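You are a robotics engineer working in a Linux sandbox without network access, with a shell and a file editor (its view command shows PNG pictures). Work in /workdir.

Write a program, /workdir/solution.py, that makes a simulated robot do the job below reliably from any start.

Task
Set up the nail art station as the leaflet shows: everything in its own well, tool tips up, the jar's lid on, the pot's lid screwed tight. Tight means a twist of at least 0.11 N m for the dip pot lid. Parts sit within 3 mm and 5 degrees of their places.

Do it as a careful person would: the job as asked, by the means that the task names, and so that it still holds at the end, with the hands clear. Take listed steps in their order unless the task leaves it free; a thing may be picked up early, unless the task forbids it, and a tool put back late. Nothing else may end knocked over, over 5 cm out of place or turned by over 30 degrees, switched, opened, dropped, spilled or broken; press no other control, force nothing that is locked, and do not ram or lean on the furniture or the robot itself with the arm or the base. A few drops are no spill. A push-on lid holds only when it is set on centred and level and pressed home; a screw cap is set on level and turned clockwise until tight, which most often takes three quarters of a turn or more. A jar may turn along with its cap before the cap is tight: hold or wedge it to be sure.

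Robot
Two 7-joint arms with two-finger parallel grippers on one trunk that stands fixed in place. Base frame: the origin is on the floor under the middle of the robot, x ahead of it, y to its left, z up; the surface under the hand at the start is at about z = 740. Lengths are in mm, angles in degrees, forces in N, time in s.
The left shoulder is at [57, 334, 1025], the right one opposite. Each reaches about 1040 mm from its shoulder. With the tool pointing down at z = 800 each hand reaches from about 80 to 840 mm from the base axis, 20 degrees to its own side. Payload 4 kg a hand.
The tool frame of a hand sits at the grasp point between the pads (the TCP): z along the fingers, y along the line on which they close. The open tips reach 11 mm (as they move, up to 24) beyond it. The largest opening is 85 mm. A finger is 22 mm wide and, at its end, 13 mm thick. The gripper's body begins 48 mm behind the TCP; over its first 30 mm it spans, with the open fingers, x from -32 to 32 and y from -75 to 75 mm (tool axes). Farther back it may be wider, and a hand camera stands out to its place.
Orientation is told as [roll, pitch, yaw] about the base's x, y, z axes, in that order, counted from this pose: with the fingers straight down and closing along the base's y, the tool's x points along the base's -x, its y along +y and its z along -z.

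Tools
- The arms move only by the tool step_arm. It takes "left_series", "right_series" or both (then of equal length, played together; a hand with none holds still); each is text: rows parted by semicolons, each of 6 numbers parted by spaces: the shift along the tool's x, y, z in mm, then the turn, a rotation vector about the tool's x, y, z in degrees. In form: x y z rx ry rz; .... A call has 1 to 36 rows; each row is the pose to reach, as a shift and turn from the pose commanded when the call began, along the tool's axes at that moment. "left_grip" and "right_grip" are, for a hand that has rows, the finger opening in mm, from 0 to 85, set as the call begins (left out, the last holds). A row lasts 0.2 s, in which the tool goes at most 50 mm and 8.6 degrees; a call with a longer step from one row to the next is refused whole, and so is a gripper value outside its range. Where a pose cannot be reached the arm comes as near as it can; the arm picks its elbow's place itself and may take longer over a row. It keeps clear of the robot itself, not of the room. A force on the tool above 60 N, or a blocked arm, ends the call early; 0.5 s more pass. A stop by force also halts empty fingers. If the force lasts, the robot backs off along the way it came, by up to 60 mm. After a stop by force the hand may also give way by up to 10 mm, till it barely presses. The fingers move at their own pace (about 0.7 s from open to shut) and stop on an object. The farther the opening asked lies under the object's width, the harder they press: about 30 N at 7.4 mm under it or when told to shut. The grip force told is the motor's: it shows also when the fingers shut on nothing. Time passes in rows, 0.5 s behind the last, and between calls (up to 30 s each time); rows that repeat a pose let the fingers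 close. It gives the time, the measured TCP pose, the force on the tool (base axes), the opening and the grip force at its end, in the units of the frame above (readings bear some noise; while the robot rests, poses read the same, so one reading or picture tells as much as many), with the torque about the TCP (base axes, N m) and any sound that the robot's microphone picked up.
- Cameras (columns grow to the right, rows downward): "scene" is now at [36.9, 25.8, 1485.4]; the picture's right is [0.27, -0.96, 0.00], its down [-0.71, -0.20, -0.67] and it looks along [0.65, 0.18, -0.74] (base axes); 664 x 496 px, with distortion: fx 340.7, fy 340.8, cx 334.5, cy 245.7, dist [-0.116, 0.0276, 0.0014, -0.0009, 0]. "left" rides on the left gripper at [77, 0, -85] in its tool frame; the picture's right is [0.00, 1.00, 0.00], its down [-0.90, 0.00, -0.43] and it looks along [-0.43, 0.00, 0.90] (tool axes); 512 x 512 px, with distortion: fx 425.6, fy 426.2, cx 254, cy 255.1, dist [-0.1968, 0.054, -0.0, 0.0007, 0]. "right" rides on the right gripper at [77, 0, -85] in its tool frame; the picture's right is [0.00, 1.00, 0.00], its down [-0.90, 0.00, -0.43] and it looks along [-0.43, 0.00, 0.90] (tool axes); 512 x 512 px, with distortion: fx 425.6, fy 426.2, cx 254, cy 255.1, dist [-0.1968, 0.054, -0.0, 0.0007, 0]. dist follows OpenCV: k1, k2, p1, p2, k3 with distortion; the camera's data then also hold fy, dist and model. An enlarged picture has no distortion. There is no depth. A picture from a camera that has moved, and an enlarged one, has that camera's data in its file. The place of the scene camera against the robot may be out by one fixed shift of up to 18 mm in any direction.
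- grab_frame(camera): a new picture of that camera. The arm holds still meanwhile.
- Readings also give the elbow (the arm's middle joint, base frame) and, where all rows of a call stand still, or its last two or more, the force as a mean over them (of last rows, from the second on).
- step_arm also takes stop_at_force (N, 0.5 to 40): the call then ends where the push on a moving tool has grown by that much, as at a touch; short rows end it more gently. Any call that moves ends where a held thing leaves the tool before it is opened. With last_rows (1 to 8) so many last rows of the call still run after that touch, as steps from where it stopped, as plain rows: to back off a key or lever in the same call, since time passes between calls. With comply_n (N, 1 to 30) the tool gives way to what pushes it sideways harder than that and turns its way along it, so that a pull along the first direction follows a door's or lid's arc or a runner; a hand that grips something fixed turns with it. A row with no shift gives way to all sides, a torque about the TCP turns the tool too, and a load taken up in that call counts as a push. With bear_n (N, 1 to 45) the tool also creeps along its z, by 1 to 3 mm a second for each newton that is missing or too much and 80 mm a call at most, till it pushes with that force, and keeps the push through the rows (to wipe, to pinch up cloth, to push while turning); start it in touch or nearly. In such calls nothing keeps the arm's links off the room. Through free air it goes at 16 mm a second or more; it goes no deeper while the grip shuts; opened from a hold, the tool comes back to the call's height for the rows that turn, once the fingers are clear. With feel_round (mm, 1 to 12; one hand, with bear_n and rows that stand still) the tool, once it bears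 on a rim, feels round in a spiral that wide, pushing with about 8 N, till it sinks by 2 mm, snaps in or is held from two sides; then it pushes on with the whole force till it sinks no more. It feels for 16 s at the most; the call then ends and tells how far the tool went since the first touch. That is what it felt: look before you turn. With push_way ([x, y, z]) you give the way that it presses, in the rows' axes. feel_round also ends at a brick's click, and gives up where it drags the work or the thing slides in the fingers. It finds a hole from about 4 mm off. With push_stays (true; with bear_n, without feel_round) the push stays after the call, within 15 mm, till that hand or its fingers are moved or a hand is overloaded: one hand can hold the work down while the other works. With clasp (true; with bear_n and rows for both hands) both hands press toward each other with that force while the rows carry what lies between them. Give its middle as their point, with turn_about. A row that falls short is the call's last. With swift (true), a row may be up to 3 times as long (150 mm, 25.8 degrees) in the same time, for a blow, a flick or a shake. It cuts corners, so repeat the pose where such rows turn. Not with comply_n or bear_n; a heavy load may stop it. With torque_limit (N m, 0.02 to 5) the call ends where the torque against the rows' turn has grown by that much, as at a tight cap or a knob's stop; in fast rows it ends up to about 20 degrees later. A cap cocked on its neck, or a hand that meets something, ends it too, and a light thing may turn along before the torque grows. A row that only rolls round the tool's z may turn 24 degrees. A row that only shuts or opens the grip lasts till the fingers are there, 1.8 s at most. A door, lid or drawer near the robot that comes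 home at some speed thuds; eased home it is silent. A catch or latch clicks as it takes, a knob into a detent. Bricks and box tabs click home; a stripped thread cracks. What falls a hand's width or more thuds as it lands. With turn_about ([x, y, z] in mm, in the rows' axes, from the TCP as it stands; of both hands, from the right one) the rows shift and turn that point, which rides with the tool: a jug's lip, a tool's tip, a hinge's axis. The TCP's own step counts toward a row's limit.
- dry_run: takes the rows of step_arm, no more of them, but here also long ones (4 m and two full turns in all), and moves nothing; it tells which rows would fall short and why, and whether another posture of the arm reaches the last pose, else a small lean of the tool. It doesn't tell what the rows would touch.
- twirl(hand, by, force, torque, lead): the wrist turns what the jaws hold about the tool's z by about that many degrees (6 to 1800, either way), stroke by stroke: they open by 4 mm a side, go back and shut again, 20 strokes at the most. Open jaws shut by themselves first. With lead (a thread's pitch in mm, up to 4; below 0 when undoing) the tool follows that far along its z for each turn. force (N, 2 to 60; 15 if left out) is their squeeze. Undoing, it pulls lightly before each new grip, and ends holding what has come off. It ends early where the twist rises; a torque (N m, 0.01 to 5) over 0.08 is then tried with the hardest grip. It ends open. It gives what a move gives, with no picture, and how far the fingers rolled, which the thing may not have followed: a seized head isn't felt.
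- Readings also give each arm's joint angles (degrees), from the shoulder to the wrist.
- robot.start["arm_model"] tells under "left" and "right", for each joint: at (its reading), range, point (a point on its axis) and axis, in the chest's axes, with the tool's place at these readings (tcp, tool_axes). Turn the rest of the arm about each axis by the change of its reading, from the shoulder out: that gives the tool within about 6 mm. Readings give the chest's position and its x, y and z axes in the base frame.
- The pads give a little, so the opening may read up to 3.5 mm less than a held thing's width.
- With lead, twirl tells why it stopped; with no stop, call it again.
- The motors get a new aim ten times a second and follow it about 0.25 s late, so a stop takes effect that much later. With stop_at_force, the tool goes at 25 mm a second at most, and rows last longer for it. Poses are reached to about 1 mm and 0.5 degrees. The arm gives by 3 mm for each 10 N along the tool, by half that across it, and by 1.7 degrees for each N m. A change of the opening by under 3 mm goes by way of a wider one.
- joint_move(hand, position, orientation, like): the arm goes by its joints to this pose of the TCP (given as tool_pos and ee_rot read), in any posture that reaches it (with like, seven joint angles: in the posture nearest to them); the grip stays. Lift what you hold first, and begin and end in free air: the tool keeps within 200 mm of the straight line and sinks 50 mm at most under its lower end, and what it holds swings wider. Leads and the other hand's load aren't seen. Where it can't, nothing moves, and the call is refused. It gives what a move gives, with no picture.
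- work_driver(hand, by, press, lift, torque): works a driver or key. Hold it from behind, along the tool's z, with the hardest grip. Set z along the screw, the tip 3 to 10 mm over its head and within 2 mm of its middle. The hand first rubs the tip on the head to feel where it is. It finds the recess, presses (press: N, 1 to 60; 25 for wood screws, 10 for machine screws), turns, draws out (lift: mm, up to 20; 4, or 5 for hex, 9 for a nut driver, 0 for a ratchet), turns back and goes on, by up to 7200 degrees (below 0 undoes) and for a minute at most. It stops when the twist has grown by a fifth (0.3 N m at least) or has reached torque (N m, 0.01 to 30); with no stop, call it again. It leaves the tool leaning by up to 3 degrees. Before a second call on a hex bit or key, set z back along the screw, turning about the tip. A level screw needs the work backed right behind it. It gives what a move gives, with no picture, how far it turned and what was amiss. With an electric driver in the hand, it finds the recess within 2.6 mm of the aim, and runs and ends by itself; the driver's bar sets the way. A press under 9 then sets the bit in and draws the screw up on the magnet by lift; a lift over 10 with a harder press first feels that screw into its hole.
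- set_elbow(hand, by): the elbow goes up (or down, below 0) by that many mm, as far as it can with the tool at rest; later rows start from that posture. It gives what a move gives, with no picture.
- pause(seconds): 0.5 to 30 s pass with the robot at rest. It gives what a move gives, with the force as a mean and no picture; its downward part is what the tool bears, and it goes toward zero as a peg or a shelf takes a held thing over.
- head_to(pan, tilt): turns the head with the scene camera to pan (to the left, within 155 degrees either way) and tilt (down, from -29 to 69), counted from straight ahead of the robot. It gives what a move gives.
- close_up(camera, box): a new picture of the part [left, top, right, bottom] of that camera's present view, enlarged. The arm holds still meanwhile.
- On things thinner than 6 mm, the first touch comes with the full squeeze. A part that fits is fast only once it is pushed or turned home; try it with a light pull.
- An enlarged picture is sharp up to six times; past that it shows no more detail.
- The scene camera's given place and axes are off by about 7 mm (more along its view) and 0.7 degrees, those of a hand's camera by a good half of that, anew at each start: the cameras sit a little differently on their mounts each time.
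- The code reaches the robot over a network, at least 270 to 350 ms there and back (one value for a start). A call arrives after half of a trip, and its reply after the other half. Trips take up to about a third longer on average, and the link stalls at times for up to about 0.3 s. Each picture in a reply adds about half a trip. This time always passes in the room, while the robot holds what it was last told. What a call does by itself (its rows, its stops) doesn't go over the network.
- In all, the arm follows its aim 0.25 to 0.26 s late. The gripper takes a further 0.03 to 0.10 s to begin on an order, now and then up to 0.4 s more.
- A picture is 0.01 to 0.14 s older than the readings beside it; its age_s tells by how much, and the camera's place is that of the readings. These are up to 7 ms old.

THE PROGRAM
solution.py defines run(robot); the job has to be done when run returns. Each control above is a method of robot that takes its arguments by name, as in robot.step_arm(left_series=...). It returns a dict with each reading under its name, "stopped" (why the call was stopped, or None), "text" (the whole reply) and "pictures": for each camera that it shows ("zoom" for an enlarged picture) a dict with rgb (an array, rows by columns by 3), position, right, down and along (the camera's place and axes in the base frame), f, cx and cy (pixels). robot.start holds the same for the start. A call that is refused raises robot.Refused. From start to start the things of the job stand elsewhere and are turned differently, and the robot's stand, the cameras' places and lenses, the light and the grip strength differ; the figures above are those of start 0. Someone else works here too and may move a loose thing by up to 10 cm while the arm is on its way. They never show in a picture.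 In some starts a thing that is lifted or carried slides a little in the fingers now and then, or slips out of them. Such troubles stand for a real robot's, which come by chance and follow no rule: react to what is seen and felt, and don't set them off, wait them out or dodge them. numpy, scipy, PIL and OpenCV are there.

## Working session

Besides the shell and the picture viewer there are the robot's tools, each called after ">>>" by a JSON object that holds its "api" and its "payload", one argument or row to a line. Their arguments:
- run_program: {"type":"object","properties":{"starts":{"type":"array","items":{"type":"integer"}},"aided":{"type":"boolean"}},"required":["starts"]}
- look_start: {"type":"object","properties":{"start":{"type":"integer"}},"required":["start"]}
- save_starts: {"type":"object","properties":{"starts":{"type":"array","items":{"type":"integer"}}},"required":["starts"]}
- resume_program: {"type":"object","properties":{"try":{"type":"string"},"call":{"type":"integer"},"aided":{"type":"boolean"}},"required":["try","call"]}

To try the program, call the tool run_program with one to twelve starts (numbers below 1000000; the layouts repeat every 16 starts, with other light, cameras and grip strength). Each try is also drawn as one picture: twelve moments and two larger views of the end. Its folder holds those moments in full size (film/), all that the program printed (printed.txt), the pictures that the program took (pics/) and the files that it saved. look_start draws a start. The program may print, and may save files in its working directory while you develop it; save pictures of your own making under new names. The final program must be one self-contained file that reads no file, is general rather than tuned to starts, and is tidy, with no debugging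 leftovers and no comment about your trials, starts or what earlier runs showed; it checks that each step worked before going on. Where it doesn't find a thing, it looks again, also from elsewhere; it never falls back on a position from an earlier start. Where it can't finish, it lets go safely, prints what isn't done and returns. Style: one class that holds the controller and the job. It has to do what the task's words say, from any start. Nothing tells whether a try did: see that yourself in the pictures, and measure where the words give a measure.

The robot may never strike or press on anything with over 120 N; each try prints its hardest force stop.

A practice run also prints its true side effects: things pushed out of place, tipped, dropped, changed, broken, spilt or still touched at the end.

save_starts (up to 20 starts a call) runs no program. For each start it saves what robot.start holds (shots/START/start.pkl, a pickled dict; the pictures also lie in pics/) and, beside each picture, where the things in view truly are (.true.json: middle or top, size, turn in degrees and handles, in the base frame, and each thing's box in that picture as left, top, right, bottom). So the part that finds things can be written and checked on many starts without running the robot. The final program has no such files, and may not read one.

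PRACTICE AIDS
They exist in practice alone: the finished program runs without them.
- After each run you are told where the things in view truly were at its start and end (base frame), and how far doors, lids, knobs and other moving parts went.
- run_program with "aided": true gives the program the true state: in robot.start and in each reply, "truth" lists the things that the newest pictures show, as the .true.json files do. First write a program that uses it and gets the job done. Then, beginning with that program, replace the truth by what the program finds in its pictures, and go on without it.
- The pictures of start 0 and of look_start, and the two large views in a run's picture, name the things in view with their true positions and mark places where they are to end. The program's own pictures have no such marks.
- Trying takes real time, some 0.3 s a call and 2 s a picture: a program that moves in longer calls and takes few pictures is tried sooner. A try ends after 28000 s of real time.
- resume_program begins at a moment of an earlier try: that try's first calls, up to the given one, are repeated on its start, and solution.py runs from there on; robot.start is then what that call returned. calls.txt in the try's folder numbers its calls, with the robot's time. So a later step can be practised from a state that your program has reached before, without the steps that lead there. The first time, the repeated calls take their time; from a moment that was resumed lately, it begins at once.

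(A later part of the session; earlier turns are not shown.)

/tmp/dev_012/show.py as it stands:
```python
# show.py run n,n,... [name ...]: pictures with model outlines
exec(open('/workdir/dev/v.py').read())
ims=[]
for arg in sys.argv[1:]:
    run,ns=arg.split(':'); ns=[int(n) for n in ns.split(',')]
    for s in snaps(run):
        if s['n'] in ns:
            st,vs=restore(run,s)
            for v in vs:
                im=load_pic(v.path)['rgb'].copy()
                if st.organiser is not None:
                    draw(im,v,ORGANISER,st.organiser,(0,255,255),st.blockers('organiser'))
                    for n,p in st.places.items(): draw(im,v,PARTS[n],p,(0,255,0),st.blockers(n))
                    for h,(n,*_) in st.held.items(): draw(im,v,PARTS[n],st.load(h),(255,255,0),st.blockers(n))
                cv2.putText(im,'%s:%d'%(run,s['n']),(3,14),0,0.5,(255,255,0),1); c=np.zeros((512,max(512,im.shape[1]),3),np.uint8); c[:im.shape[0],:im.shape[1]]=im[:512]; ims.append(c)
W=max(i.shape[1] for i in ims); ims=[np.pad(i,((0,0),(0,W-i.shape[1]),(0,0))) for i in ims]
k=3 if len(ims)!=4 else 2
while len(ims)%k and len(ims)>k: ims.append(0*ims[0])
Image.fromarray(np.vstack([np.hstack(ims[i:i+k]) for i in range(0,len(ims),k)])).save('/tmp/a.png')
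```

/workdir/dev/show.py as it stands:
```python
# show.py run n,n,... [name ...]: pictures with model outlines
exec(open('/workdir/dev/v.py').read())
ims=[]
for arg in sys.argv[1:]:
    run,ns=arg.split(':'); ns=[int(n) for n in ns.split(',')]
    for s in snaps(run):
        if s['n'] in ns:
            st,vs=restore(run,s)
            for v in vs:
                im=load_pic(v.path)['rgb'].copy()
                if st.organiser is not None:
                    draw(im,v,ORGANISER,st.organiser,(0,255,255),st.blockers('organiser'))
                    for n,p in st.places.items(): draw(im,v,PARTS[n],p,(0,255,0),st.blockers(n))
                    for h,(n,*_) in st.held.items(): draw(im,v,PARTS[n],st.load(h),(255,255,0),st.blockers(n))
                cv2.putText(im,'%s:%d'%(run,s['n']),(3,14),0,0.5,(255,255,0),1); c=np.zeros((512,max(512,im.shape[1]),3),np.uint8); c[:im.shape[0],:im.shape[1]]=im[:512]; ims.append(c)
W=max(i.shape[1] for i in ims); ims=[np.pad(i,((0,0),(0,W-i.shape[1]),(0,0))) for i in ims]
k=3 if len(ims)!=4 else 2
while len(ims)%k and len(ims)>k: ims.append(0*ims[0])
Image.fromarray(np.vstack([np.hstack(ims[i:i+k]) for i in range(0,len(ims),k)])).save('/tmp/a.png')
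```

>>> {"api": "run_program", "payload": {
  "starts": [16,17,22,24,27,28,29,30],
  "aided": true
}}

```text
start 16: the program ran to its end; ended at 1155 s after 446 calls; force stops 0; side effects: none; picture: runs/014_start16/film.png
truly, at the start (base frame, mm): desk organiser middle [557.0, 99.0, 757.0], turned -100.0 degrees; amber polish bottle middle [722.0, -94.0, 778.0], turned -38.0 degrees; ivory polish bottle middle [535.0, -231.0, 778.0], turned 176.0 degrees; jade polish bottle middle [463.0, -186.0, 778.0], turned -52.0 degrees; cocoa polish bottle middle [477.0, -115.0, 778.0], turned 53.0 degrees; mixing saucer middle [598.0, -145.0, 749.0], turned 79.0 degrees; dip pot middle [745.0, 239.0, 772.0], turned 168.0 degrees; wipes jar middle [694.0, 526.0, 769.0], turned 154.0 degrees; wipes jar lid middle [743.0, 114.0, 755.0], turned -135.0 degrees; marbling tool middle [618.0, 350.0, 758.0], turned -98.0 degrees; striping brush middle [615.0, 310.0, 758.0], turned -98.0 degrees; flat brush middle [622.0, 390.0, 758.0], turned -98.0 degrees; dip pot lid middle [704.0, -207.0, 747.0], turned 166.0 degrees; brush rest middle [606.0, 352.0, 749.0], turned -98.0 degrees; pleated filter middle [598.0, -415.0, 750.0], turned -94.0 degrees; wrist rest middle [483.0, -470.0, 757.0], turned -92.0 degrees
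truly, at the end (base frame, mm): desk organiser middle [557.0, 99.0, 757.0], turned -100.0 degrees; amber polish bottle middle [537.0, 222.0, 794.0], turned -3.0 degrees; ivory polish bottle middle [528.0, 170.0, 794.0], turned 171.0 degrees; jade polish bottle middle [518.0, 119.0, 794.0], turned -11.0 degrees; cocoa polish bottle middle [509.0, 67.0, 794.0], turned 57.0 degrees; mixing saucer middle [498.0, 1.0, 776.0], turned -100.0 degrees; dip pot middle [617.0, 199.0, 784.0], turned 79.0 degrees; wipes jar middle [603.0, 122.0, 783.0], turned 128.0 degrees; wipes jar lid middle [602.0, 123.0, 820.0], turned 155.0 degrees; marbling tool middle [594.0, 52.0, 813.0], turned -131.0 degrees; striping brush middle [587.0, 12.0, 816.0], turned -115.0 degrees; flat brush middle [580.0, -27.0, 811.0], turned -101.0 degrees; dip pot lid middle [630.0, -240.0, 747.0], turned 167.0 degrees; wrist rest middle [483.0, -470.0, 757.0], turned -92.0 degrees; teal mailer right front ear middle [465.0, 624.0, 741.0], turned to -0.0 degrees (shut 90.0, open 0.0); teal mailer right inner wall middle [543.0, 554.0, 741.0], turned to -0.0 degrees (shut 90.0, open 0.0)
truly, parts that move: teal mailer right front ear turns from 90 (shut) to 0 (open) degrees: -0 at the start, -0 to -0 on the way, -0 at the end; teal mailer right inner wall turns from 90 (shut) to 0 (open) degrees: -0 at the start, -0 to -0 on the way, -0 at the end; teal mailer right wall top turns from 90 (shut) to 0 (open) degrees: -0 at the start, -0 to -0 on the way, -0 at the end; teal mailer right lid wing turns from 90 (shut) to 0 (open) degrees: 0 at the start, 0 to 0 on the way, 0 at the end; teal mailer right back ear turns from 90 (shut) to 0 (open) degrees: 0 at the start, 0 to 0 on the way, 0 at the end
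not done: ['pot lid']

start 17: the program ran to its end; ended at 712 s after 317 calls; force stops 0; side effects: none; picture: runs/014_start17/film.png
truly, at the start (base frame, mm): desk organiser middle [459.0, 51.0, 757.0], turned -85.0 degrees; amber polish bottle middle [448.0, -176.0, 778.0], turned -53.0 degrees; ivory polish bottle middle [623.0, -73.0, 778.0], turned 147.0 degrees; jade polish bottle middle [334.0, -141.0, 778.0], turned -125.0 degrees; cocoa polish bottle middle [631.0, -165.0, 778.0], turned 76.0 degrees; mixing saucer middle [582.0, -281.0, 749.0], turned 25.0 degrees; dip pot middle [626.0, 231.0, 772.0], turned 42.0 degrees; wipes jar middle [347.0, 449.0, 769.0], turned -177.0 degrees; wipes jar lid middle [559.0, 383.0, 755.0], turned 81.0 degrees; marbling tool middle [442.0, 321.0, 758.0], turned -74.0 degrees; striping brush middle [456.0, 283.0, 758.0], turned -74.0 degrees; flat brush middle [429.0, 359.0, 758.0], turned -74.0 degrees; dip pot lid middle [378.0, -253.0, 747.0], turned 118.0 degrees; brush rest middle [430.0, 318.0, 749.0], turned -74.0 degrees; teal mailer right inner wall middle [443.0, 505.0, 741.0], turned to -0.0 degrees (shut 90.0, open 0.0); station leaflet middle [847.0, 157.0, 873.0], turned -84.0 degrees
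truly, at the end (base frame, mm): desk organiser middle [459.0, 51.0, 757.0], turned -85.0 degrees; amber polish bottle middle [407.0, 166.0, 794.0], turned -34.0 degrees; ivory polish bottle middle [412.0, 112.0, 794.0], turned -174.0 degrees; jade polish bottle middle [416.0, 61.0, 794.0], turned -86.0 degrees; cocoa polish bottle middle [421.0, 9.0, 794.0], turned 126.0 degrees; mixing saucer middle [429.0, -59.0, 776.0], turned -86.0 degrees; dip pot middle [489.0, 164.0, 784.0], turned -85.0 degrees; wipes jar middle [497.0, 87.0, 783.0], turned 158.0 degrees; wipes jar lid middle [496.0, 87.0, 820.0], turned 73.0 degrees; marbling tool middle [508.0, 16.0, 813.0], turned -115.0 degrees; striping brush middle [511.0, -24.0, 816.0], turned -100.0 degrees; flat brush middle [514.0, -64.0, 811.0], turned -85.0 degrees; dip pot lid middle [489.0, 164.0, 814.0], turned -42.0 degrees; wrist rest middle [383.0, -520.0, 757.0], turned -92.0 degrees; pleated filter middle [498.0, -580.0, 750.0], turned -85.0 degrees; teal mailer right outer wall middle [443.0, 565.0, 741.0], turned to -0.0 degrees (shut 90.0, open 0.0)
truly, parts that move: teal mailer right inner wall turns from 90 (shut) to 0 (open) degrees: -0 at the start, -0 to -0 on the way, -0 at the end; teal mailer right outer wall turns from 90 (shut) to 0 (open) degrees: -0 at the start, -0 to -0 on the way, -0 at the end; teal mailer right wall top turns from 90 (shut) to 0 (open) degrees: -0 at the start, -0 to -0 on the way, -0 at the end; teal mailer right front ear turns from 90 (shut) to 0 (open) degrees: -0 at the start, -0 to -0 on the way, -0 at the end
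not done: []

start 22: the program ran to its end; ended at 783 s after 354 calls; force stops 0; side effects: none; picture: runs/014_start22/film.png
truly, at the start (base frame, mm): desk organiser middle [498.0, 90.0, 757.0], turned -90.0 degrees; amber polish bottle middle [373.0, 14.0, 778.0], turned 39.0 degrees; ivory polish bottle middle [668.0, -253.0, 778.0], turned -107.0 degrees; jade polish bottle middle [659.0, -21.0, 778.0], turned -57.0 degrees; cocoa polish bottle middle [714.0, 40.0, 778.0], turned -97.0 degrees; mixing saucer middle [678.0, -145.0, 749.0], turned -104.0 degrees; dip pot middle [709.0, 231.0, 772.0], turned -23.0 degrees; wipes jar middle [676.0, 404.0, 769.0], turned 134.0 degrees; wipes jar lid middle [672.0, 119.0, 755.0], turned 22.0 degrees; marbling tool middle [503.0, 392.0, 758.0], turned -99.0 degrees; striping brush middle [500.0, 352.0, 758.0], turned -99.0 degrees; flat brush middle [508.0, 431.0, 758.0], turned -99.0 degrees; dip pot lid middle [509.0, -211.0, 747.0], turned 158.0 degrees; brush rest middle [492.0, 394.0, 749.0], turned -99.0 degrees; teal mailer right inner wall middle [493.0, 554.0, 741.0], turned to -0.0 degrees (shut 90.0, open 0.0); teal mailer right wall top middle [493.0, 585.0, 741.0], turned to -0.0 degrees (shut 90.0, open 0.0)
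truly, at the end (base frame, mm): desk organiser middle [498.0, 90.0, 757.0], turned -90.0 degrees; amber polish bottle middle [457.0, 207.0, 794.0], turned 39.0 degrees; ivory polish bottle middle [457.0, 154.0, 794.0], turned 0.0 degrees; jade polish bottle middle [457.0, 102.0, 794.0], turned 0.0 degrees; cocoa polish bottle middle [457.0, 50.0, 794.0], turned -83.0 degrees; mixing saucer middle [458.0, -17.0, 776.0], turned -89.0 degrees; dip pot middle [537.0, 200.0, 784.0], turned -90.0 degrees; wipes jar middle [539.0, 123.0, 783.0], turned 103.0 degrees; wipes jar lid middle [540.0, 123.0, 820.0], turned 21.0 degrees; marbling tool middle [543.0, 50.0, 813.0], turned -119.0 degrees; striping brush middle [543.0, 10.0, 816.0], turned -105.0 degrees; flat brush middle [543.0, -30.0, 811.0], turned -90.0 degrees; dip pot lid middle [537.0, 200.0, 814.0], turned 23.0 degrees; wrist rest middle [433.0, -470.0, 757.0], turned -92.0 degrees; teal mailer right inner wall middle [493.0, 554.0, 741.0], turned to -0.0 degrees (shut 90.0, open 0.0); teal mailer right wall top middle [493.0, 585.0, 741.0], turned to -0.0 degrees (shut 90.0, open 0.0)
truly, parts that move: teal mailer right inner wall turns from 90 (shut) to 0 (open) degrees: -0 at the start, -0 to -0 on the way, -0 at the end; teal mailer right wall top turns from 90 (shut) to 0 (open) degrees: -0 at the start, -0 to -0 on the way, -0 at the end; teal mailer right outer wall turns from 90 (shut) to 0 (open) degrees: -0 at the start, -0 to -0 on the way, -0 at the end; teal mailer right lid wing turns from 90 (shut) to 0 (open) degrees: 0 at the start, 0 to 0 on the way, 0 at the end
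not done: []

start 24: the program ran to its end; ended at 815 s after 417 calls; force stops 0; side effects: st rest is still touched; picture: runs/014_start24/film.png
truly, at the start (base frame, mm): desk organiser middle [517.0, 100.0, 757.0], turned 0.0 degrees; amber polish bottle middle [383.0, -105.0, 778.0], turned 163.0 degrees; ivory polish bottle middle [567.0, -58.0, 778.0], turned 36.0 degrees; jade polish bottle middle [652.0, -161.0, 778.0], turned -123.0 degrees; cocoa polish bottle middle [505.0, -233.0, 778.0], turned 92.0 degrees; mixing saucer middle [486.0, -158.0, 749.0], turned 24.0 degrees; dip pot middle [682.0, 277.0, 772.0], turned 38.0 degrees; wipes jar middle [852.0, 305.0, 769.0], turned 9.0 degrees; wipes jar lid middle [582.0, 403.0, 755.0], turned 10.0 degrees; marbling tool middle [429.0, 305.0, 758.0], turned -85.0 degrees; striping brush middle [436.0, 266.0, 758.0], turned -85.0 degrees; flat brush middle [423.0, 345.0, 758.0], turned -85.0 degrees; dip pot lid middle [612.0, -258.0, 747.0], turned 119.0 degrees; brush rest middle [417.0, 304.0, 749.0], turned -85.0 degrees; teal mailer right inner wall middle [493.0, 504.0, 741.0], turned to -0.0 degrees (shut 90.0, open 0.0); teal mailer right wall top middle [493.0, 535.0, 741.0], turned to -0.0 degrees (shut 90.0, open 0.0)
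truly, at the end (base frame, mm): desk organiser middle [516.0, 105.0, 757.0], turned -2.0 degrees; amber polish bottle middle [397.0, 68.0, 794.0], turned -166.0 degrees; ivory polish bottle middle [452.0, 64.0, 794.0], turned 0.0 degrees; jade polish bottle middle [504.0, 63.0, 794.0], turned -179.0 degrees; cocoa polish bottle middle [555.0, 62.0, 794.0], turned 135.0 degrees; mixing saucer middle [622.0, 61.0, 776.0], turned -2.0 degrees; dip pot middle [407.0, 149.0, 784.0], turned -6.0 degrees; wipes jar middle [486.0, 145.0, 783.0], turned 114.0 degrees; wipes jar lid middle [486.0, 144.0, 820.0], turned -20.0 degrees; marbling tool middle [429.0, 302.0, 758.0], turned -86.0 degrees; striping brush middle [435.0, 263.0, 758.0], turned -86.0 degrees; flat brush middle [425.0, 342.0, 758.0], turned -86.0 degrees; dip pot lid middle [407.0, 149.0, 814.0], turned 23.0 degrees; brush rest middle [417.0, 301.0, 749.0], turned -86.0 degrees; teal mailer right inner wall middle [493.0, 504.0, 741.0], turned to -0.0 degrees (shut 90.0, open 0.0); teal mailer right wall top middle [493.0, 535.0, 741.0], turned to -0.0 degrees (shut 90.0, open 0.0)
truly, parts that move: teal mailer right inner wall turns from 90 (shut) to 0 (open) degrees: -0 at the start, -0 to -0 on the way, -0 at the end; teal mailer right wall top turns from 90 (shut) to 0 (open) degrees: -0 at the start, -0 to -0 on the way, -0 at the end; teal mailer right outer wall turns from 90 (shut) to 0 (open) degrees: -0 at the start, -0 to -0 on the way, -0 at the end; teal mailer right front ear turns from 90 (shut) to 0 (open) degrees: -0 at the start, -0 to -0 on the way, -0 at the end; teal mailer right back ear turns from 90 (shut) to 0 (open) degrees: 0 at the start, 0 to 0 on the way, 0 at the end
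318 amber it did not go in
350 flat brush the fingers met something on their way
360 flat brush the fingers met something on their way
370 flat brush the fingers met something on their way
): s.note('SETBACK',*a,str(e),'@'+'<'.join(f.name for f in traceback.extract_tb(e.__traceback__)[:0:-1]))
                       ~~~~~~^^^^^^^^^^^^^^^^^^^^^^^^^^^^^^^^^^^^^^^^^^^^^^^^^^^^^^^^^^^^^^^^^^^^^^^^^^^^^^^^^^^^^^^^^^^^^^^^
  File "solution.py", line 1673, in note
    if s.sb>s.limit: raise RuntimeError('too many')
                     ^^^^^^^^^^^^^^^^^^^^^^^^^^^^^^
RuntimeError: too many

start 27: the program ran to its end; ended at 783 s after 356 calls; force stops 0; side effects: none; picture: runs/014_start27/film.png
truly, at the start (base frame, mm): desk organiser middle [488.0, -45.0, 757.0], turned -91.0 degrees; amber polish bottle middle [369.0, -193.0, 778.0], turned -173.0 degrees; ivory polish bottle middle [533.0, -431.0, 778.0], turned 168.0 degrees; jade polish bottle middle [421.0, -370.0, 778.0], turned 178.0 degrees; cocoa polish bottle middle [364.0, 15.0, 778.0], turned -90.0 degrees; mixing saucer middle [552.0, -309.0, 749.0], turned -48.0 degrees; dip pot middle [662.0, 151.0, 772.0], turned 51.0 degrees; wipes jar middle [616.0, 235.0, 769.0], turned 159.0 degrees; wipes jar lid middle [632.0, -204.0, 755.0], turned 127.0 degrees; marbling tool middle [473.0, 252.0, 758.0], turned -110.0 degrees; striping brush middle [462.0, 213.0, 758.0], turned -110.0 degrees; flat brush middle [485.0, 290.0, 758.0], turned -110.0 degrees; dip pot lid middle [464.0, -277.0, 747.0], turned 1.0 degrees; brush rest middle [462.0, 256.0, 749.0], turned -110.0 degrees; pleated filter middle [548.0, -565.0, 750.0], turned -94.0 degrees
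truly, at the end (base frame, mm): desk organiser middle [488.0, -45.0, 757.0], turned -91.0 degrees; amber polish bottle middle [449.0, 74.0, 794.0], turned -144.0 degrees; ivory polish bottle middle [448.0, 20.0, 794.0], turned -91.0 degrees; jade polish bottle middle [446.0, -32.0, 794.0], turned -93.0 degrees; cocoa polish bottle middle [444.0, -83.0, 794.0], turned -91.0 degrees; mixing saucer middle [446.0, -153.0, 776.0], turned -91.0 degrees; dip pot middle [530.0, 64.0, 784.0], turned -92.0 degrees; wipes jar middle [529.0, -13.0, 783.0], turned 127.0 degrees; wipes jar lid middle [529.0, -13.0, 820.0], turned 165.0 degrees; marbling tool middle [532.0, -86.0, 813.0], turned -121.0 degrees; striping brush middle [531.0, -126.0, 816.0], turned -107.0 degrees; flat brush middle [530.0, -166.0, 811.0], turned -92.0 degrees; dip pot lid middle [530.0, 64.0, 814.0], turned 166.0 degrees; wrist rest middle [433.0, -620.0, 757.0], turned -92.0 degrees; teal mailer middle [493.0, 580.0, 741.0], turned -90.0 degrees; teal mailer front wall middle [414.0, 580.0, 741.0], turned to 0.0 degrees (shut 90.0, open 0.0)
truly, parts that move: teal mailer front wall turns from 90 (shut) to 0 (open) degrees: 0 at the start, 0 to 0 on the way, 0 at the end; teal mailer right front ear turns from 90 (shut) to 0 (open) degrees: -0 at the start, -0 to -0 on the way, -0 at the end; teal mailer right inner wall turns from 90 (shut) to 0 (open) degrees: -0 at the start, -0 to -0 on the way, -0 at the end; teal mailer right wall top turns from 90 (shut) to 0 (open) degrees: -0 at the start, -0 to -0 on the way, -0 at the end
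78 jar lid it was moved
not done: []

start 28: the program ran to its end; ended at 925 s after 411 calls; force stops 0; side effects: none; picture: runs/014_start28/film.png
truly, at the start (base frame, mm): desk organiser middle [522.0, 96.0, 757.0], turned -84.0 degrees; amber polish bottle middle [457.0, -156.0, 778.0], turned 74.0 degrees; ivory polish bottle middle [420.0, -243.0, 778.0], turned 159.0 degrees; jade polish bottle middle [620.0, -171.0, 778.0], turned 1.0 degrees; cocoa polish bottle middle [659.0, 42.0, 778.0], turned -119.0 degrees; mixing saucer middle [540.0, -133.0, 749.0], turned 96.0 degrees; dip pot middle [713.0, 210.0, 772.0], turned -145.0 degrees; wipes jar middle [709.0, 491.0, 769.0], turned -22.0 degrees; wipes jar lid middle [698.0, -111.0, 755.0], turned -134.0 degrees; marbling tool middle [528.0, 363.0, 758.0], turned -76.0 degrees; striping brush middle [541.0, 325.0, 758.0], turned -76.0 degrees; flat brush middle [517.0, 402.0, 758.0], turned -76.0 degrees; dip pot lid middle [825.0, -147.0, 747.0], turned 107.0 degrees; brush rest middle [517.0, 361.0, 749.0], turned -76.0 degrees; teal mailer right inner wall middle [493.0, 554.0, 741.0], turned to -0.0 degrees (shut 90.0, open 0.0); pleated filter middle [548.0, -415.0, 750.0], turned -94.0 degrees
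truly, at the end (base frame, mm): desk organiser middle [522.0, 96.0, 757.0], turned -84.0 degrees; amber polish bottle middle [469.0, 209.0, 794.0], turned 50.0 degrees; ivory polish bottle middle [473.0, 156.0, 794.0], turned -174.0 degrees; jade polish bottle middle [480.0, 103.0, 794.0], turned 97.0 degrees; cocoa polish bottle middle [485.0, 51.0, 794.0], turned -143.0 degrees; mixing saucer middle [494.0, -15.0, 776.0], turned -84.0 degrees; dip pot middle [551.0, 209.0, 784.0], turned 97.0 degrees; wipes jar middle [560.0, 132.0, 783.0], turned -46.0 degrees; wipes jar lid middle [559.0, 133.0, 820.0], turned -99.0 degrees; marbling tool middle [571.0, 61.0, 813.0], turned -115.0 degrees; striping brush middle [575.0, 21.0, 816.0], turned -99.0 degrees; flat brush middle [579.0, -19.0, 811.0], turned -84.0 degrees; dip pot lid middle [551.0, 209.0, 814.0], turned -126.0 degrees; wrist rest middle [433.0, -470.0, 757.0], turned -92.0 degrees; teal mailer right inner wall middle [493.0, 554.0, 741.0], turned to -0.0 degrees (shut 90.0, open 0.0); teal mailer right wall top middle [493.0, 585.0, 741.0], turned to -0.0 degrees (shut 90.0, open 0.0)
truly, parts that move: teal mailer right inner wall turns from 90 (shut) to 0 (open) degrees: -0 at the start, -0 to -0 on the way, -0 at the end; teal mailer right wall top turns from 90 (shut) to 0 (open) degrees: -0 at the start, -0 to -0 on the way, -0 at the end; teal mailer right outer wall turns from 90 (shut) to 0 (open) degrees: -0 at the start, -0 to -0 on the way, -0 at the end; teal mailer right lid wing turns from 90 (shut) to 0 (open) degrees: 0 at the start, 0 to 0 on the way, 0 at the end; teal mailer right back ear turns from 90 (shut) to 0 (open) degrees: 0 at the start, 0 to 0 on the way, 0 at the end
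not done: []

start 29: the program ran to its end; ended at 870 s after 397 calls; force stops 0; side effects: none; picture: runs/014_start29/film.png
truly, at the start (base frame, mm): desk organiser middle [536.0, -87.0, 757.0], turned -92.0 degrees; amber polish bottle middle [488.0, -282.0, 778.0], turned 4.0 degrees; ivory polish bottle middle [706.0, -403.0, 778.0], turned 74.0 degrees; jade polish bottle middle [636.0, -398.0, 778.0], turned -111.0 degrees; cocoa polish bottle middle [487.0, -350.0, 778.0], turned 59.0 degrees; mixing saucer middle [679.0, -206.0, 749.0], turned 118.0 degrees; dip pot middle [662.0, 290.0, 772.0], turned 85.0 degrees; wipes jar middle [714.0, 98.0, 769.0], turned 90.0 degrees; wipes jar lid middle [730.0, -14.0, 755.0], turned 54.0 degrees; marbling tool middle [588.0, 193.0, 758.0], turned -94.0 degrees; striping brush middle [589.0, 153.0, 758.0], turned -94.0 degrees; flat brush middle [590.0, 233.0, 758.0], turned -94.0 degrees; dip pot lid middle [704.0, -102.0, 747.0], turned 113.0 degrees; brush rest middle [576.0, 194.0, 749.0], turned -94.0 degrees; teal mailer right inner wall middle [543.0, 404.0, 741.0], turned to -0.0 degrees (shut 90.0, open 0.0); teal mailer right wall top middle [543.0, 435.0, 741.0], turned to -0.0 degrees (shut 90.0, open 0.0)
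truly, at the end (base frame, mm): desk organiser middle [536.0, -87.0, 757.0], turned -92.0 degrees; amber polish bottle middle [499.0, 33.0, 794.0], turned 32.0 degrees; ivory polish bottle middle [497.0, -21.0, 794.0], turned 178.0 degrees; jade polish bottle middle [495.0, -74.0, 794.0], turned -3.0 degrees; cocoa polish bottle middle [493.0, -125.0, 794.0], turned 72.0 degrees; mixing saucer middle [493.0, -193.0, 776.0], turned -92.0 degrees; dip pot middle [581.0, 22.0, 784.0], turned -92.0 degrees; wipes jar middle [577.0, -58.0, 783.0], turned 74.0 degrees; wipes jar lid middle [577.0, -58.0, 820.0], turned 8.0 degrees; marbling tool middle [580.0, -128.0, 813.0], turned -121.0 degrees; striping brush middle [578.0, -168.0, 816.0], turned -107.0 degrees; flat brush middle [576.0, -208.0, 811.0], turned -91.0 degrees; dip pot lid middle [581.0, 22.0, 814.0], turned -40.0 degrees; wrist rest middle [483.0, -620.0, 757.0], turned -92.0 degrees; teal mailer front wall middle [464.0, 580.0, 741.0], turned to 0.0 degrees (shut 90.0, open 0.0); teal mailer right front ear middle [465.0, 474.0, 741.0], turned to -0.0 degrees (shut 90.0, open 0.0)
truly, parts that move: teal mailer right inner wall turns from 90 (shut) to 0 (open) degrees: -0 at the start, -0 to -0 on the way, -0 at the end; teal mailer right wall top turns from 90 (shut) to 0 (open) degrees: -0 at the start, -0 to -0 on the way, -0 at the end; teal mailer front wall turns from 90 (shut) to 0 (open) degrees: 0 at the start, 0 to 0 on the way, 0 at the end; teal mailer right front ear turns from 90 (shut) to 0 (open) degrees: -0 at the start, -0 to -0 on the way, -0 at the end
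not done: []

start 30: the program ran to its end; ended at 905 s after 430 calls; force stops 0; side effects: none; picture: runs/014_start30/film.png
truly, at the start (base frame, mm): desk organiser middle [598.0, 140.0, 757.0], turned -90.0 degrees; amber polish bottle middle [465.0, 43.0, 778.0], turned 136.0 degrees; ivory polish bottle middle [592.0, -137.0, 778.0], turned 168.0 degrees; jade polish bottle middle [600.0, -72.0, 778.0], turned -99.0 degrees; cocoa polish bottle middle [717.0, 119.0, 778.0], turned -94.0 degrees; mixing saucer middle [670.0, -68.0, 749.0], turned 28.0 degrees; dip pot middle [780.0, 201.0, 772.0], turned 153.0 degrees; wipes jar middle [673.0, 522.0, 769.0], turned 157.0 degrees; wipes jar lid middle [783.0, 329.0, 755.0], turned 115.0 degrees; marbling tool middle [546.0, 414.0, 758.0], turned -88.0 degrees; striping brush middle [551.0, 374.0, 758.0], turned -88.0 degrees; flat brush middle [544.0, 454.0, 758.0], turned -88.0 degrees; dip pot lid middle [672.0, -179.0, 747.0], turned 120.0 degrees; brush rest middle [534.0, 414.0, 749.0], turned -88.0 degrees; pleated filter middle [648.0, -365.0, 750.0], turned -94.0 degrees; wrist rest middle [533.0, -420.0, 757.0], turned -92.0 degrees
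truly, at the end (base frame, mm): desk organiser middle [598.0, 140.0, 757.0], turned -90.0 degrees; amber polish bottle middle [556.0, 258.0, 794.0], turned 121.0 degrees; ivory polish bottle middle [556.0, 205.0, 794.0], turned -87.0 degrees; jade polish bottle middle [557.0, 151.0, 794.0], turned -179.0 degrees; cocoa polish bottle middle [557.0, 99.0, 794.0], turned -124.0 degrees; mixing saucer middle [558.0, 33.0, 776.0], turned -90.0 degrees; dip pot middle [639.0, 250.0, 784.0], turned 91.0 degrees; wipes jar middle [639.0, 172.0, 783.0], turned 138.0 degrees; wipes jar lid middle [639.0, 173.0, 820.0], turned 118.0 degrees; marbling tool middle [594.0, -111.0, 744.0], turned -120.0 degrees; striping brush middle [481.0, -107.0, 744.0], turned -150.0 degrees; flat brush middle [643.0, 20.0, 811.0], turned -91.0 degrees; dip pot lid middle [639.0, 250.0, 814.0], turned 1.0 degrees; pleated filter middle [648.0, -365.0, 750.0], turned -94.0 degrees; teal mailer right front ear middle [515.0, 674.0, 741.0], turned to -0.0 degrees (shut 90.0, open 0.0); wrist rest middle [533.0, -420.0, 757.0], turned -92.0 degrees
truly, parts that move: teal mailer right front ear turns from 90 (shut) to 0 (open) degrees: -0 at the start, -0 to -0 on the way, -0 at the end; teal mailer right inner wall turns from 90 (shut) to 0 (open) degrees: -0 at the start, -0 to -0 on the way, -0 at the end; teal mailer right wall top turns from 90 (shut) to 0 (open) degrees: -0 at the start, -0 to -0 on the way, -0 at the end; teal mailer right back ear turns from 90 (shut) to 0 (open) degrees: 0 at the start, 0 to 0 on the way, 0 at the end
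370 striping brush the arm fell short
375 striping brush the arm fell short
380 striping brush the arm fell short
385 striping brush the arm fell short
): s.note('SETBACK',*a,str(e),'@'+'<'.join(f.name for f in traceback.extract_tb(e.__traceback__)[:0:-1]))
                       ~~~~~~^^^^^^^^^^^^^^^^^^^^^^^^^^^^^^^^^^^^^^^^^^^^^^^^^^^^^^^^^^^^^^^^^^^^^^^^^^^^^^^^^^^^^^^^^^^^^^^^
  File "solution.py", line 1673, in note
    if s.sb>s.limit: raise RuntimeError('too many')
                     ^^^^^^^^^^^^^^^^^^^^^^^^^^^^^^
RuntimeError: too many
```

```bash
cd /workdir; grep -v '^   \.' runs/014_start16/trace.txt | grep -n 'pot lid' | cut -c1-170 | head -24; echo; grep -v '^   \.' runs/014_start24/trace.txt | grep -A40 'choose amber' | cut -c1-170 | head -60
```

```text
7:29 t64 r74 find pot lid 0.91 0.93 [703.9, -208.3, 740.0]@0.0 err[-0.1, -1.3, -0.0] true@166.0/0
53:100 t260 r438 choose pot lid right [-180.0, 0.0, 0.0] cost=3.42 lean=0 back=0.00 more=20 direct=False
54:104 t272 r445 sight pot lid 1.91 [703.6, -206.4, 740.0]@0.0 err[-0.4, 0.6, -0.0] true@166.0/0
55:104 t272 r447 choose pot lid right [-180.0, 0.0, 0.0] cost=0.77 lean=0 back=0.00 more=20 direct=False
56:107 t278 r451 sight pot lid 0.39 [703.3, -206.3, 740.0]@0.0 err[-0.7, 0.7, -0.0] true@166.0/0
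57:110 t282 r454 closed pot lid 46.70 err[-0.9, 0.1, -1.0] true@166.0/0
58:112 t315 r570 load pot lid [0.7, 0.2, -1.4] [-0.3, 0.2, -0.0] err[-1.2, 0.2, 0.7] true@166.0/1
59:117 t323 r580 choose pot lid right [179.5, -0.3, 0.1] cost=1.03 lean=0 back=0.00 more=20 direct=False
60:119 t327 r583 sight pot lid 0.56 [629.9, -239.7, 741.2]@-0.5 err[-0.0, 0.4, 1.2] true@166.0/0
61:119 t327 r587 choose pot lid right [179.5, -0.3, 0.1] cost=1.04 lean=0 back=0.00 more=20 direct=False
62:122 t334 r592 sight pot lid 0.13 [630.0, -239.7, 741.2]@-0.5 err[0.1, 0.3, 1.2] true@166.0/0
63:126 t340 r597 closed pot lid 46.50 err[-0.5, -0.3, 0.2] true@166.0/0
64:128 t372 r716 load pot lid [0.3, 0.2, -0.2] [-0.2, 0.6, -0.0] err[-0.6, -0.7, 1.3] true@167.0/1
65:133 t381 r726 choose pot lid right [-179.7, -0.3, 0.0] cost=1.00 lean=0 back=0.00 more=20 direct=False
66:135 t386 r729 sight pot lid 0.88 [630.1, -239.1, 741.3]@0.3 err[0.2, -0.1, 1.3] true@167.0/0
67:135 t386 r732 choose pot lid right [-179.7, -0.3, 0.0] cost=1.00 lean=0 back=0.00 more=20 direct=False
68:138 t392 r736 sight pot lid 0.36 [630.5, -239.1, 741.3]@0.3 err[0.5, -0.1, 1.3] true@167.0/0
69:141 t397 r740 closed pot lid 46.70 err[-0.2, -0.2, 1.3] true@167.0/0
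70:143 t429 r845 load pot lid [0.0, 0.1, 0.1] [-0.1, 0.5, 0.1] err[-0.2, -0.7, 1.0] true@166.0/0
71:148 t437 r854 choose pot lid right [179.7, 0.0, -0.0] cost=0.80 lean=0 back=0.00 more=20 direct=False
72:150 t441 r856 sight pot lid 0.65 [629.9, -241.1, 741.2]@-0.3 err[-0.1, -0.1, 1.2] true@167.0/0
73:150 t441 r859 choose pot lid right [179.7, 0.0, -0.0] cost=0.79 lean=0 back=0.00 more=20 direct=False
74:153 t447 r863 sight pot lid 0.50 [629.6, -240.6, 741.2]@-0.3 err[-0.4, 0.4, 1.2] true@167.0/0
75:156 t452 r867 closed pot lid 46.60 err[1.0, 0.4, 0.2] true@167.0/0

227 t520 r659 choose amber right [-165.0, 0.0, 0.0] cost=2.36 lean=0 back=0.00 more=20 direct=True
230 t526 r664 sight amber 1.23 [381.2, -104.1, 740.0]@0.0 err[-1.8, 0.9, -0.0] true@163.0/0
230 t526 r665 choose amber right [-165.0, 0.0, 0.0] cost=1.25 lean=0 back=0.00 more=20 direct=True
233 t532 r669 sight amber 0.43 [381.3, -104.5, 740.0]@0.0 err[-1.7, 0.5, -0.0] true@163.0/0
236 t537 r673 closed amber 20.50 err[-1.4, 0.2, -0.0] true@163.0/1
238 t541 r679 load amber [0.0, 0.0, 0.0] [-0.0, -0.0, 0.0] err[6.8, 6.0, 12.0] true@-169.0/26
238 t541 r680 organiser [-1.1, 4.6, 0.5, 0.0, 0.0, -2.2]
240 t546 r685 lower amber 30.09 [0.5, -0.9]
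242 t549 r688 lower amber 18.00 [0.9, 1.1]
245 t553 r692 lower amber 17.90 [0.1, 0.7]
247 t556 r696 load amber [0.0, 0.0, 0.0] [0.0, -0.0, -0.0] err[7.7, 5.3, -0.6] true@-171.0/26
247 t556 r696 organiser [0.3, -0.2, -0.4, 0.0, 0.0, 0.1]
252 t564 r703 lower amber 18.05 [-0.3, 0.2]
254 t566 r706 lower amber 18.15 [-0.1, 0.1]
257 t571 r710 lower amber 18.35 [1.2, 0.2]
260 t575 r714 lower amber 18.16 [0.1, 0.0]
265 t581 r720 lower amber 17.65 [0.6, 0.4]
267 t584 r724 load amber [0.0, 0.0, 0.0] [0.0, -0.0, -0.0] err[7.9, 4.8, -0.8] true@-171.0/26
267 t584 r724 organiser [0.2, -0.1, -0.1, 0.0, 0.0, -0.1]
273 t593 r731 lower amber 18.51 [-0.0, 0.0]
276 t597 r735 lower amber 18.01 [0.2, 1.2]
278 t600 r738 lower amber 18.41 [0.2, 0.2]
283 t606 r742 lower amber 18.81 [0.1, 0.0]
288 t612 r747 lower amber 19.11 [-0.1, -0.2]
292 t617 r752 lower amber 19.01 [-1.4, -0.2]
295 t621 r755 lower amber 18.01 [-0.3, 1.3]
297 t624 r757 lower amber 17.51 [0.3, -0.2]
299 t626 r761 load amber [0.0, 0.0, 0.0] [0.0, -0.0, -0.0] err[7.5, 4.7, -0.7] true@-171.0/26
299 t626 r762 organiser [-0.1, 0.1, 0.1, 0.0, 0.0, 0.0]
303 t634 r767 lower amber 17.58 [1.1, 0.0]
306 t638 r771 lower amber 17.98 [0.7, -0.2]
308 t641 r773 lower amber 18.48 [0.1, 0.0]
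313 t647 r779 lower amber 18.39 [0.5, -0.7]
318 t653 r784 lower amber 17.99 [-0.7, 0.5]
318 t653 r784 SETBACK amber it did not go in @insert<put_away
320 t659 r796 load amber [0.0, 0.0, 0.0] [0.0, -0.0, -0.0] err[7.7, 4.7, -0.6] true@-169.0/26
324 t666 r803 choose amber right [-150.3, 0.2, -0.0] cost=1.35 lean=0 back=0.00 more=20 direct=True
327 t670 r807 find amber 0.91 0.89 [426.4, -54.9, 740.0]@-0.0 err[-1.6, 0.1, -0.0] true@-164.0/0
327 t670 r807 sight amber 28.90 [426.4, -54.9, 740.0]@-0.0 err[-1.6, 0.1, -0.0] true@-164.0/0
327 t670 r808 choose amber right [-150.0, 0.0, 0.0] cost=1.11 lean=0 back=0.00 more=20 direct=True
330 t676 r812 sight amber 0.31 [426.6, -54.6, 740.0]@-0.0 err[-1.4, 0.4, -0.0] true@-164.0/0
333 t681 r816 closed amber 20.00 err[-1.4, -0.7, -0.0] true@-164.0/0
335 t684 r821 load amber [0.9, -0.7, -0.2] [0.1, 0.9, 0.1] err[-1.5, -0.1, 0.8] true@-166.0/0
335 t684 r821 organiser [0.1, 0.3, 0.5, 0.0, 0.0, -0.0]
338 t694 r828 lower amber -0.32 [-0.1, -0.1]
341 t697 r832 organiser [-0.4, -0.3, -0.3, 0.0, 0.0, -0.0]
341 t697 r832 in place amber True [0.0, -0.1] 0.00 err[-1.2, -0.5, 0.5] true@-166.0/0
341 t697 r832 choose flat brush left [-174.7, -30.0, 0.0] cost=64.74 lean=-60 back=0.00 more=20 direct=True
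345 t708 r840 sight flat brush 3.27 [355.1, 338.9, 756.7]@5.6/90.0 err[-2.7, 0.4, -1.3] true@-85.0/90
345 t708 r840 choose flat brush left [-174.4, -30.0, 0.0] cost=60.51 lean=-60 back=0.00 more=20 direct=True
348 t712 r844 sight flat brush 3.15 [357.8, 338.5, 758.3]@5.6/90.0 err[-0.1, -0.0, 0.3] true@-85.0/90
350 t717 r846 SETBACK flat brush the fingers met something on their way @pick<put_away
352 t719 r849 choose flat brush left [-174.4, -30.0, 0.0] cost=62.36 lean=-60 back=0.00 more=20 direct=True
355 t722 r852 sight flat brush 0.68 [358.4, 338.4, 758.4]@5.1/90.0 err[-0.3, 0.2, 0.4] true@-85.0/90
355 t722 r852 choose flat brush left [-174.9, -30.0, 0.0] cost=60.12 lean=-60 back=0.00 more=20 direct=True
359 t728 r856 sight flat brush 0.39 [358.5, 338.0, 758.5]@5.2/90.0 err[-0.3, -0.0, 0.5] true@-85.0/90
360 t732 r858 SETBACK flat brush the fingers met something on their way @pick<put_away
362 t734 r860 choose flat brush left [-174.8, -30.0, 0.0] cost=60.65 lean=-60 back=0.00 more=20 direct=True
365 t737 r864 sight flat brush 0.98 [358.0, 338.5, 757.7]@4.5/90.0 err[-1.7, 0.6, -0.3] true@-86.0/90
365 t737 r865 choose flat brush left [-175.5, -30.0, 0.0] cost=60.08 lean=-60 back=0.00 more=20 direct=True
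```

```bash
cd /workdir; grep -B28 -m1 'SETBACK' runs/014_start30/trace.txt | cut -c1-215; grep -B14 -m1 'SETBACK flat' runs/014_start24/trace.txt | cut -c1-215
```

```text
346 t764 r889 in place flat brush True [-0.4, -0.3] -0.07 err[-0.1, 0.3, 1.4] true@-91.0/0
346 t764 r889 choose striping brush left [-178.3, 0.0, 0.0] cost=18.04 lean=-90 back=0.00 more=20 direct=False
   . 347 t769 step l n15 {'left_grip': 28.0} -> [527.5, 375.5, 880.3] [0.2, 0.1, -178.3] w27.6 F[-0.1, -0.6, 0.6] M[0.03, -0.01, 0.0] j[2, 32, 12, 96, -8, 52, 11] 
   . 348 t770 step l n1  -> [527.8, 372.9, 874.0] [-0.4, 0.0, -178.4] w27.6 F[-0.2, -0.1, -0.7] M[0.0, 0.01, -0.03] j[3, 32, 12, 97, -8, 52, 10] 
349 t770 r894 sight striping brush 0.75 [480.1, 372.6, 757.4]@1.6/90.0 err[-0.9, 0.5, -0.6] true@-88.0/90
349 t770 r894 choose striping brush left [-178.4, 0.0, 0.0] cost=14.57 lean=-90 back=0.00 more=20 direct=False
   . 350 t773 step l n3 {'left_grip': 28.0} -> [529.2, 374.2, 874.5] [0.1, 0.1, -178.5] w27.6 F[0.6, 0.8, -0.3] M[0.01, 0.01, 0.02] j[2, 32, 11, 97, -8, 52, 11] 
   . 351 t775 step l n4  -> [526.9, 372.3, 799.7] [0.1, -0.2, -178.0] w27.6 F[0.7, -0.8, 0.0] M[0.0, 0.0, 0.0] j[2, 40, 11, 101, -11, 41, 13] 
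352 t775 r898 sight striping brush 1.21 [480.7, 372.2, 758.4]@1.7/90.0 err[-0.4, 0.3, 0.4] true@-88.0/90
   . 353 t777 step l n1  -> [528.8, 373.8, 801.2] [0.2, -0.1, -178.5] w27.6 F[0.5, -0.1, 1.1] M[0.02, -0.03, -0.03] j[2, 40, 11, 100, -11, 41, 14] 
   . 354 t779 step l n6 {'stop_at_force': 5} -> [528.8, 374.2, 774.9] [-0.3, -0.1, -178.5] w27.6 F[-0.1, -0.1, -0.1] M[-0.01, 0.02, -0.02] j[2, 42, 11, 101, -12, 38, 14] 
   . 356 t781 step l n1 {'left_grip': 0.0} -> [528.8, 374.1, 775.0] [-0.3, -0.1, -178.5] w7.2 F[-0.4, -0.5, -0.7] M[0.01, 0.01, 0.03] j[2, 42, 11, 101, -12, 38, 14] 
356 t781 r902 closed striping brush 7.20 err[-0.7, -0.2, 0.4] true@-89.0/90
   . 357 t790 step l n30  -> [479.8, -20.7, 797.3] [-0.3, 0.3, 128.9] w7.2 F[0.7, -0.3, -0.9] M[0.0, 0.01, 0.01] j[39, 47, -2, 84, 2, 49, 10] 
   . 358 t791 step l n4  -> [472.7, -88.8, 786.2] [0.1, -0.3, 120.3] w7.2 F[0.1, -0.2, 0.2] M[0.0, -0.03, 0.04] j[44, 53, -3, 73, 3, 55, 13] 
359 t791 r914 load striping brush [0.1, -0.4, -0.2] [0.0, -0.1, 0.2] err[-0.4, -0.3, 0.5] true@-150.0/90
   . 360 t793 step l n1  -> [471.6, -87.5, 781.0] [0.0, 0.5, 119.9] w7.2 F[-0.1, 1.0, 0.2] M[-0.01, 0.0, -0.03] j[44, 53, -3, 75, 3, 52, 13] 
   . 361 t795 step l n4 {'stop_at_force': 3} -> [470.6, -87.7, 764.9] [-0.2, -0.1, 120.4] w7.2 F[-0.6, 0.1, 0.6] M[-0.03, -0.01, 0.0] j[44, 54, -3, 75, 3, 51, 12] 
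   . 362 t796 step l n13 {'stop_at_force': 2.5} -> [470.5, -88.1, 764.3] [-0.2, 0.0, 120.4] w7.2 F[0.4, -0.3, -0.3] M[0.02, 0.0, -0.02] j[44, 54, -3, 75, 3, 51, 12] stopped in row 4 (left hand): the force on the too
   . 363 t798 step l n1 {'left_grip': 31.2} -> [470.3, -87.7, 764.2] [0.0, -0.2, 120.3] w31.6 F[-0.5, -0.3, 0.0] M[0.0, 0.0, -0.04] j[44, 54, -3, 74, 3, 51, 12] 
   . 364 t800 step l n4  -> [468.4, -87.4, 863.7] [0.1, -0.2, 120.4] w31.6 F[0.1, 1.1, -0.5] M[0.02, 0.01, 0.02] j[44, 46, -3, 70, 3, 63, 12] 
364 t800 r919 choose striping brush right [120.2, -0.0, 0.1] cost=14.87 lean=-90 back=1.78 more=20 direct=True
   . 365 t805 step l n19  -> [463.6, 559.9, 1018.0] [0.3, 0.3, 179.7] w31.6 F[1.0, -0.3, -0.2] M[0.05, 0.03, 0.0] j[-16, 23, 21, 84, -9, 75, 38] 
   . 366 t809 step r n15 {'right_grip': 28.0} -> [466.6, -196.5, 910.5] [0.1, 0.1, 133.9] w27.9 F[0.0, -0.4, 0.3] M[0.02, 0.02, 0.0] j[59, 82, 121, 103, 107, -117, -176] 
   . 367 t810 step r n6  -> [466.6, -196.7, 910.6] [0.0, 0.1, 133.9] w27.9 F[0.9, -0.4, 0.0] M[0.04, 0.02, -0.01] j[59, 81, 121, 103, 107, -117, -176] 
   . 368 t811 step r n6  -> [466.6, -196.0, 909.7] [0.1, 0.1, 134.0] w27.9 F[0.2, -0.5, 0.0] M[0.01, 0.03, 0.0] j[59, 82, 121, 103, 107, -117, -176] 
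   . 369 t812 step r n6  -> [465.5, -195.9, 909.8] [0.0, 0.1, 133.9] w27.9 F[-0.2, -0.2, -0.2] M[0.0, -0.02, 0.0] j[60, 82, 121, 104, 107, -117, -176] 
   . 370 t813 step r n6  -> [465.7, -195.4, 908.8] [-0.7, 0.0, 133.9] w27.9 F[-0.8, -0.5, -1.0] M[0.01, -0.02, 0.0] j[60, 81, 120, 104, 107, -117, -175] 
370 t813 r927 SETBACK striping brush the arm fell short @settle<travel<reach_out<pick<put_away
   . 340 t697 step r n4  -> [399.7, 70.6, 924.9] [0.1, -1.1, -151.5] w44.0 F[0.0, -0.3, 1.8] M[0.05, -0.02, 0.04] j[55, 36, 9, 79, -6, 66, -16] 
341 t697 r832 organiser [-0.4, -0.3, -0.3, 0.0, 0.0, -0.0]
341 t697 r832 in place amber True [0.0, -0.1] 0.00 err[-1.2, -0.5, 0.5] true@-166.0/0
341 t697 r832 choose flat brush left [-174.7, -30.0, 0.0] cost=64.74 lean=-60 back=0.00 more=20 direct=True
   . 342 t704 step r n19  -> [460.9, -560.2, 1018.8] [0.0, 0.1, -180.0] w44.0 F[0.6, -0.4, -0.1] M[0.01, 0.04, 0.01] j[-10, 24, 31, 84, -12, 75, 41] 
   . 343 t706 step l n9 {'left_grip': 28.0} -> [501.3, 353.8, 880.8] [-0.1, -29.9, -174.7] w27.7 F[0.5, 0.1, 0.7] M[0.0, 0.02, 0.0] j[-5, 50, -3, 69, 1, 92, -3] 
   . 344 t708 step l n2  -> [499.5, 353.0, 860.2] [0.0, -30.3, -174.7] w27.7 F[1.1, 0.3, -0.3] M[-0.01, 0.02, 0.01] j[-5, 51, -3, 70, 1, 89, -3] 
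345 t708 r840 sight flat brush 3.27 [355.1, 338.9, 756.7]@5.6/90.0 err[-2.7, 0.4, -1.3] true@-85.0/90
345 t708 r840 choose flat brush left [-174.4, -30.0, 0.0] cost=60.51 lean=-60 back=0.00 more=20 direct=True
   . 346 t710 step l n3 {'left_grip': 28.0} -> [498.1, 352.9, 860.4] [0.1, -29.7, -174.2] w27.7 F[-0.3, 0.3, 0.4] M[0.03, -0.01, 0.01] j[-5, 50, -3, 71, 1, 88, -3] 
   . 347 t712 step l n3  -> [469.6, 349.0, 810.7] [0.0, -30.0, -174.5] w27.7 F[0.6, -0.3, 0.2] M[-0.02, -0.02, 0.0] j[-5, 52, -3, 80, 1, 78, -3] 
348 t712 r844 sight flat brush 3.15 [357.8, 338.5, 758.3]@5.6/90.0 err[-0.1, -0.0, 0.3] true@-85.0/90
   . 349 t714 step l n1  -> [473.4, 350.7, 812.1] [0.0, -30.0, -174.5] w27.7 F[-0.7, 0.1, -0.1] M[0.02, 0.0, -0.02] j[-5, 52, -3, 79, 1, 79, -3] 
   . 350 t717 step l n10 {'stop_at_force': 5} -> [453.5, 348.6, 777.9] [0.0, -30.0, -174.0] w27.7 F[1.0, 0.4, 3.1] M[0.04, 0.08, -0.02] j[-5, 53, -3, 84, 1, 72, -3] stopped in row 10 (left hand): the force on the to
350 t717 r846 SETBACK flat brush the fingers met something on their way @pick<put_away
```

```bash
cd /workdir; grep -A75 -m1 'choose flat' runs/014_start30/trace.txt | grep -E 'step r|join|choose' | cut -c1-200 | awk 'NR<=3 || NR>=8' | head -36; grep -B4 -m1 '^238 ' runs/014_start24/trace.txt | cut -c1-200;  python dev/show.py 014_start24:235,238,247
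```

```text
295 t659 r797 choose flat brush left [-179.6, 0.0, 0.0] cost=10.96 lean=-90 back=0.00 more=20 direct=False
298 t664 r802 choose flat brush left [-178.5, 0.0, 0.0] cost=14.23 lean=-90 back=0.00 more=20 direct=False
312 t693 r826 choose flat brush right [120.0, -0.4, -0.3] cost=18.81 lean=-90 back=3.22 more=20 direct=True
   . 318 t708 step r n4  -> [470.3, -89.5, 786.5] [-0.6, -0.4, 119.9] w28.4 F[0.3, 0.0, 1.0] M[0.0, 0.02, 0.03] j[35, 41, 8, 101, -9, 38, -82] 
   . 320 t711 step r n5 {'stop_at_force': 5} -> [470.9, -87.8, 766.9] [-0.2, -0.6, 119.9] w28.4 F[0.0, 0.5, -0.8] M[0.03, 0.01, 0.03] j[35, 44, 8, 100, -10, 37, -82] 
   . 322 t713 step r n1 {'right_grip': 0.0} -> [470.8, -87.9, 766.9] [-0.2, -0.6, 119.9] w8.1 F[-0.2, 0.5, 0.2] M[0.03, 0.01, 0.0] j[35, 44, 8, 100, -10, 36, -82] 
   . 323 t720 step r n30  -> [450.6, -68.5, 963.8] [0.3, 44.5, -89.5] w7.6 F[0.3, 0.3, -0.4] M[0.01, -0.03, -0.02] j[17, 24, 15, 112, 118, -61, -54] 
   . 332 t737 step r n1 {'right_grip': 32.0} -> [450.6, -68.0, 963.9] [0.2, 44.5, -89.6] w32.2 F[-0.2, 0.7, 0.4] M[0.03, -0.02, 0.01] j[17, 24, 15, 112, 118, -61, -54] 
   . 333 t738 step r n4  -> [450.0, -126.1, 1021.5] [0.3, 44.5, -89.6] w32.2 F[-0.4, -0.2, 0.6] M[-0.02, -0.02, -0.03] j[12, 19, 18, 107, 126, -72, -58] 
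   . 334 t742 step r n16  -> [458.1, -561.6, 1018.9] [-0.2, 0.0, 179.8] w32.2 F[1.0, 1.2, -0.3] M[-0.03, -0.01, -0.02] j[0, 26, 46, 85, 161, -77, -132] 
346 t764 r889 choose striping brush left [-178.3, 0.0, 0.0] cost=18.04 lean=-90 back=0.00 more=20 direct=False
349 t770 r894 choose striping brush left [-178.4, 0.0, 0.0] cost=14.57 lean=-90 back=0.00 more=20 direct=False
   . 234 t535 step r n10 {'stop_at_force': 5} -> [380.8, -103.7, 806.2] [0.2, 0.0, -164.6] w40.9 F[-0.5, -0.7, 0.2] M[0.04, -0.02, -0.02] j[46, 32, 15, 116, -14, 33, -6] 
   . 236 t537 step r n1 {'right_grip': 0.0} -> [381.1, -103.6, 806.7] [0.1, 0.1, -164.6] w20.5 F[0.0, -0.4, 0.5] M[-0.02, -0.04, -0.01] j[46, 32, 15, 116, -14, 33, -6] 
236 t537 r673 closed amber 20.50 err[-1.4, 0.2, -0.0] true@163.0/1
   . 237 t541 step r n14  -> [398.4, 59.3, 887.7] [-0.1, 0.0, -149.4] w19.5 F[0.0, 0.6, -0.8] M[0.0, 0.04, 0.04] j[56, 36, 12, 86, -8, 58, -12] 
238 t541 r679 load amber [0.0, 0.0, 0.0] [-0.0, -0.0, 0.0] err[6.8, 6.0, 12.0] true@-169.0/26
```

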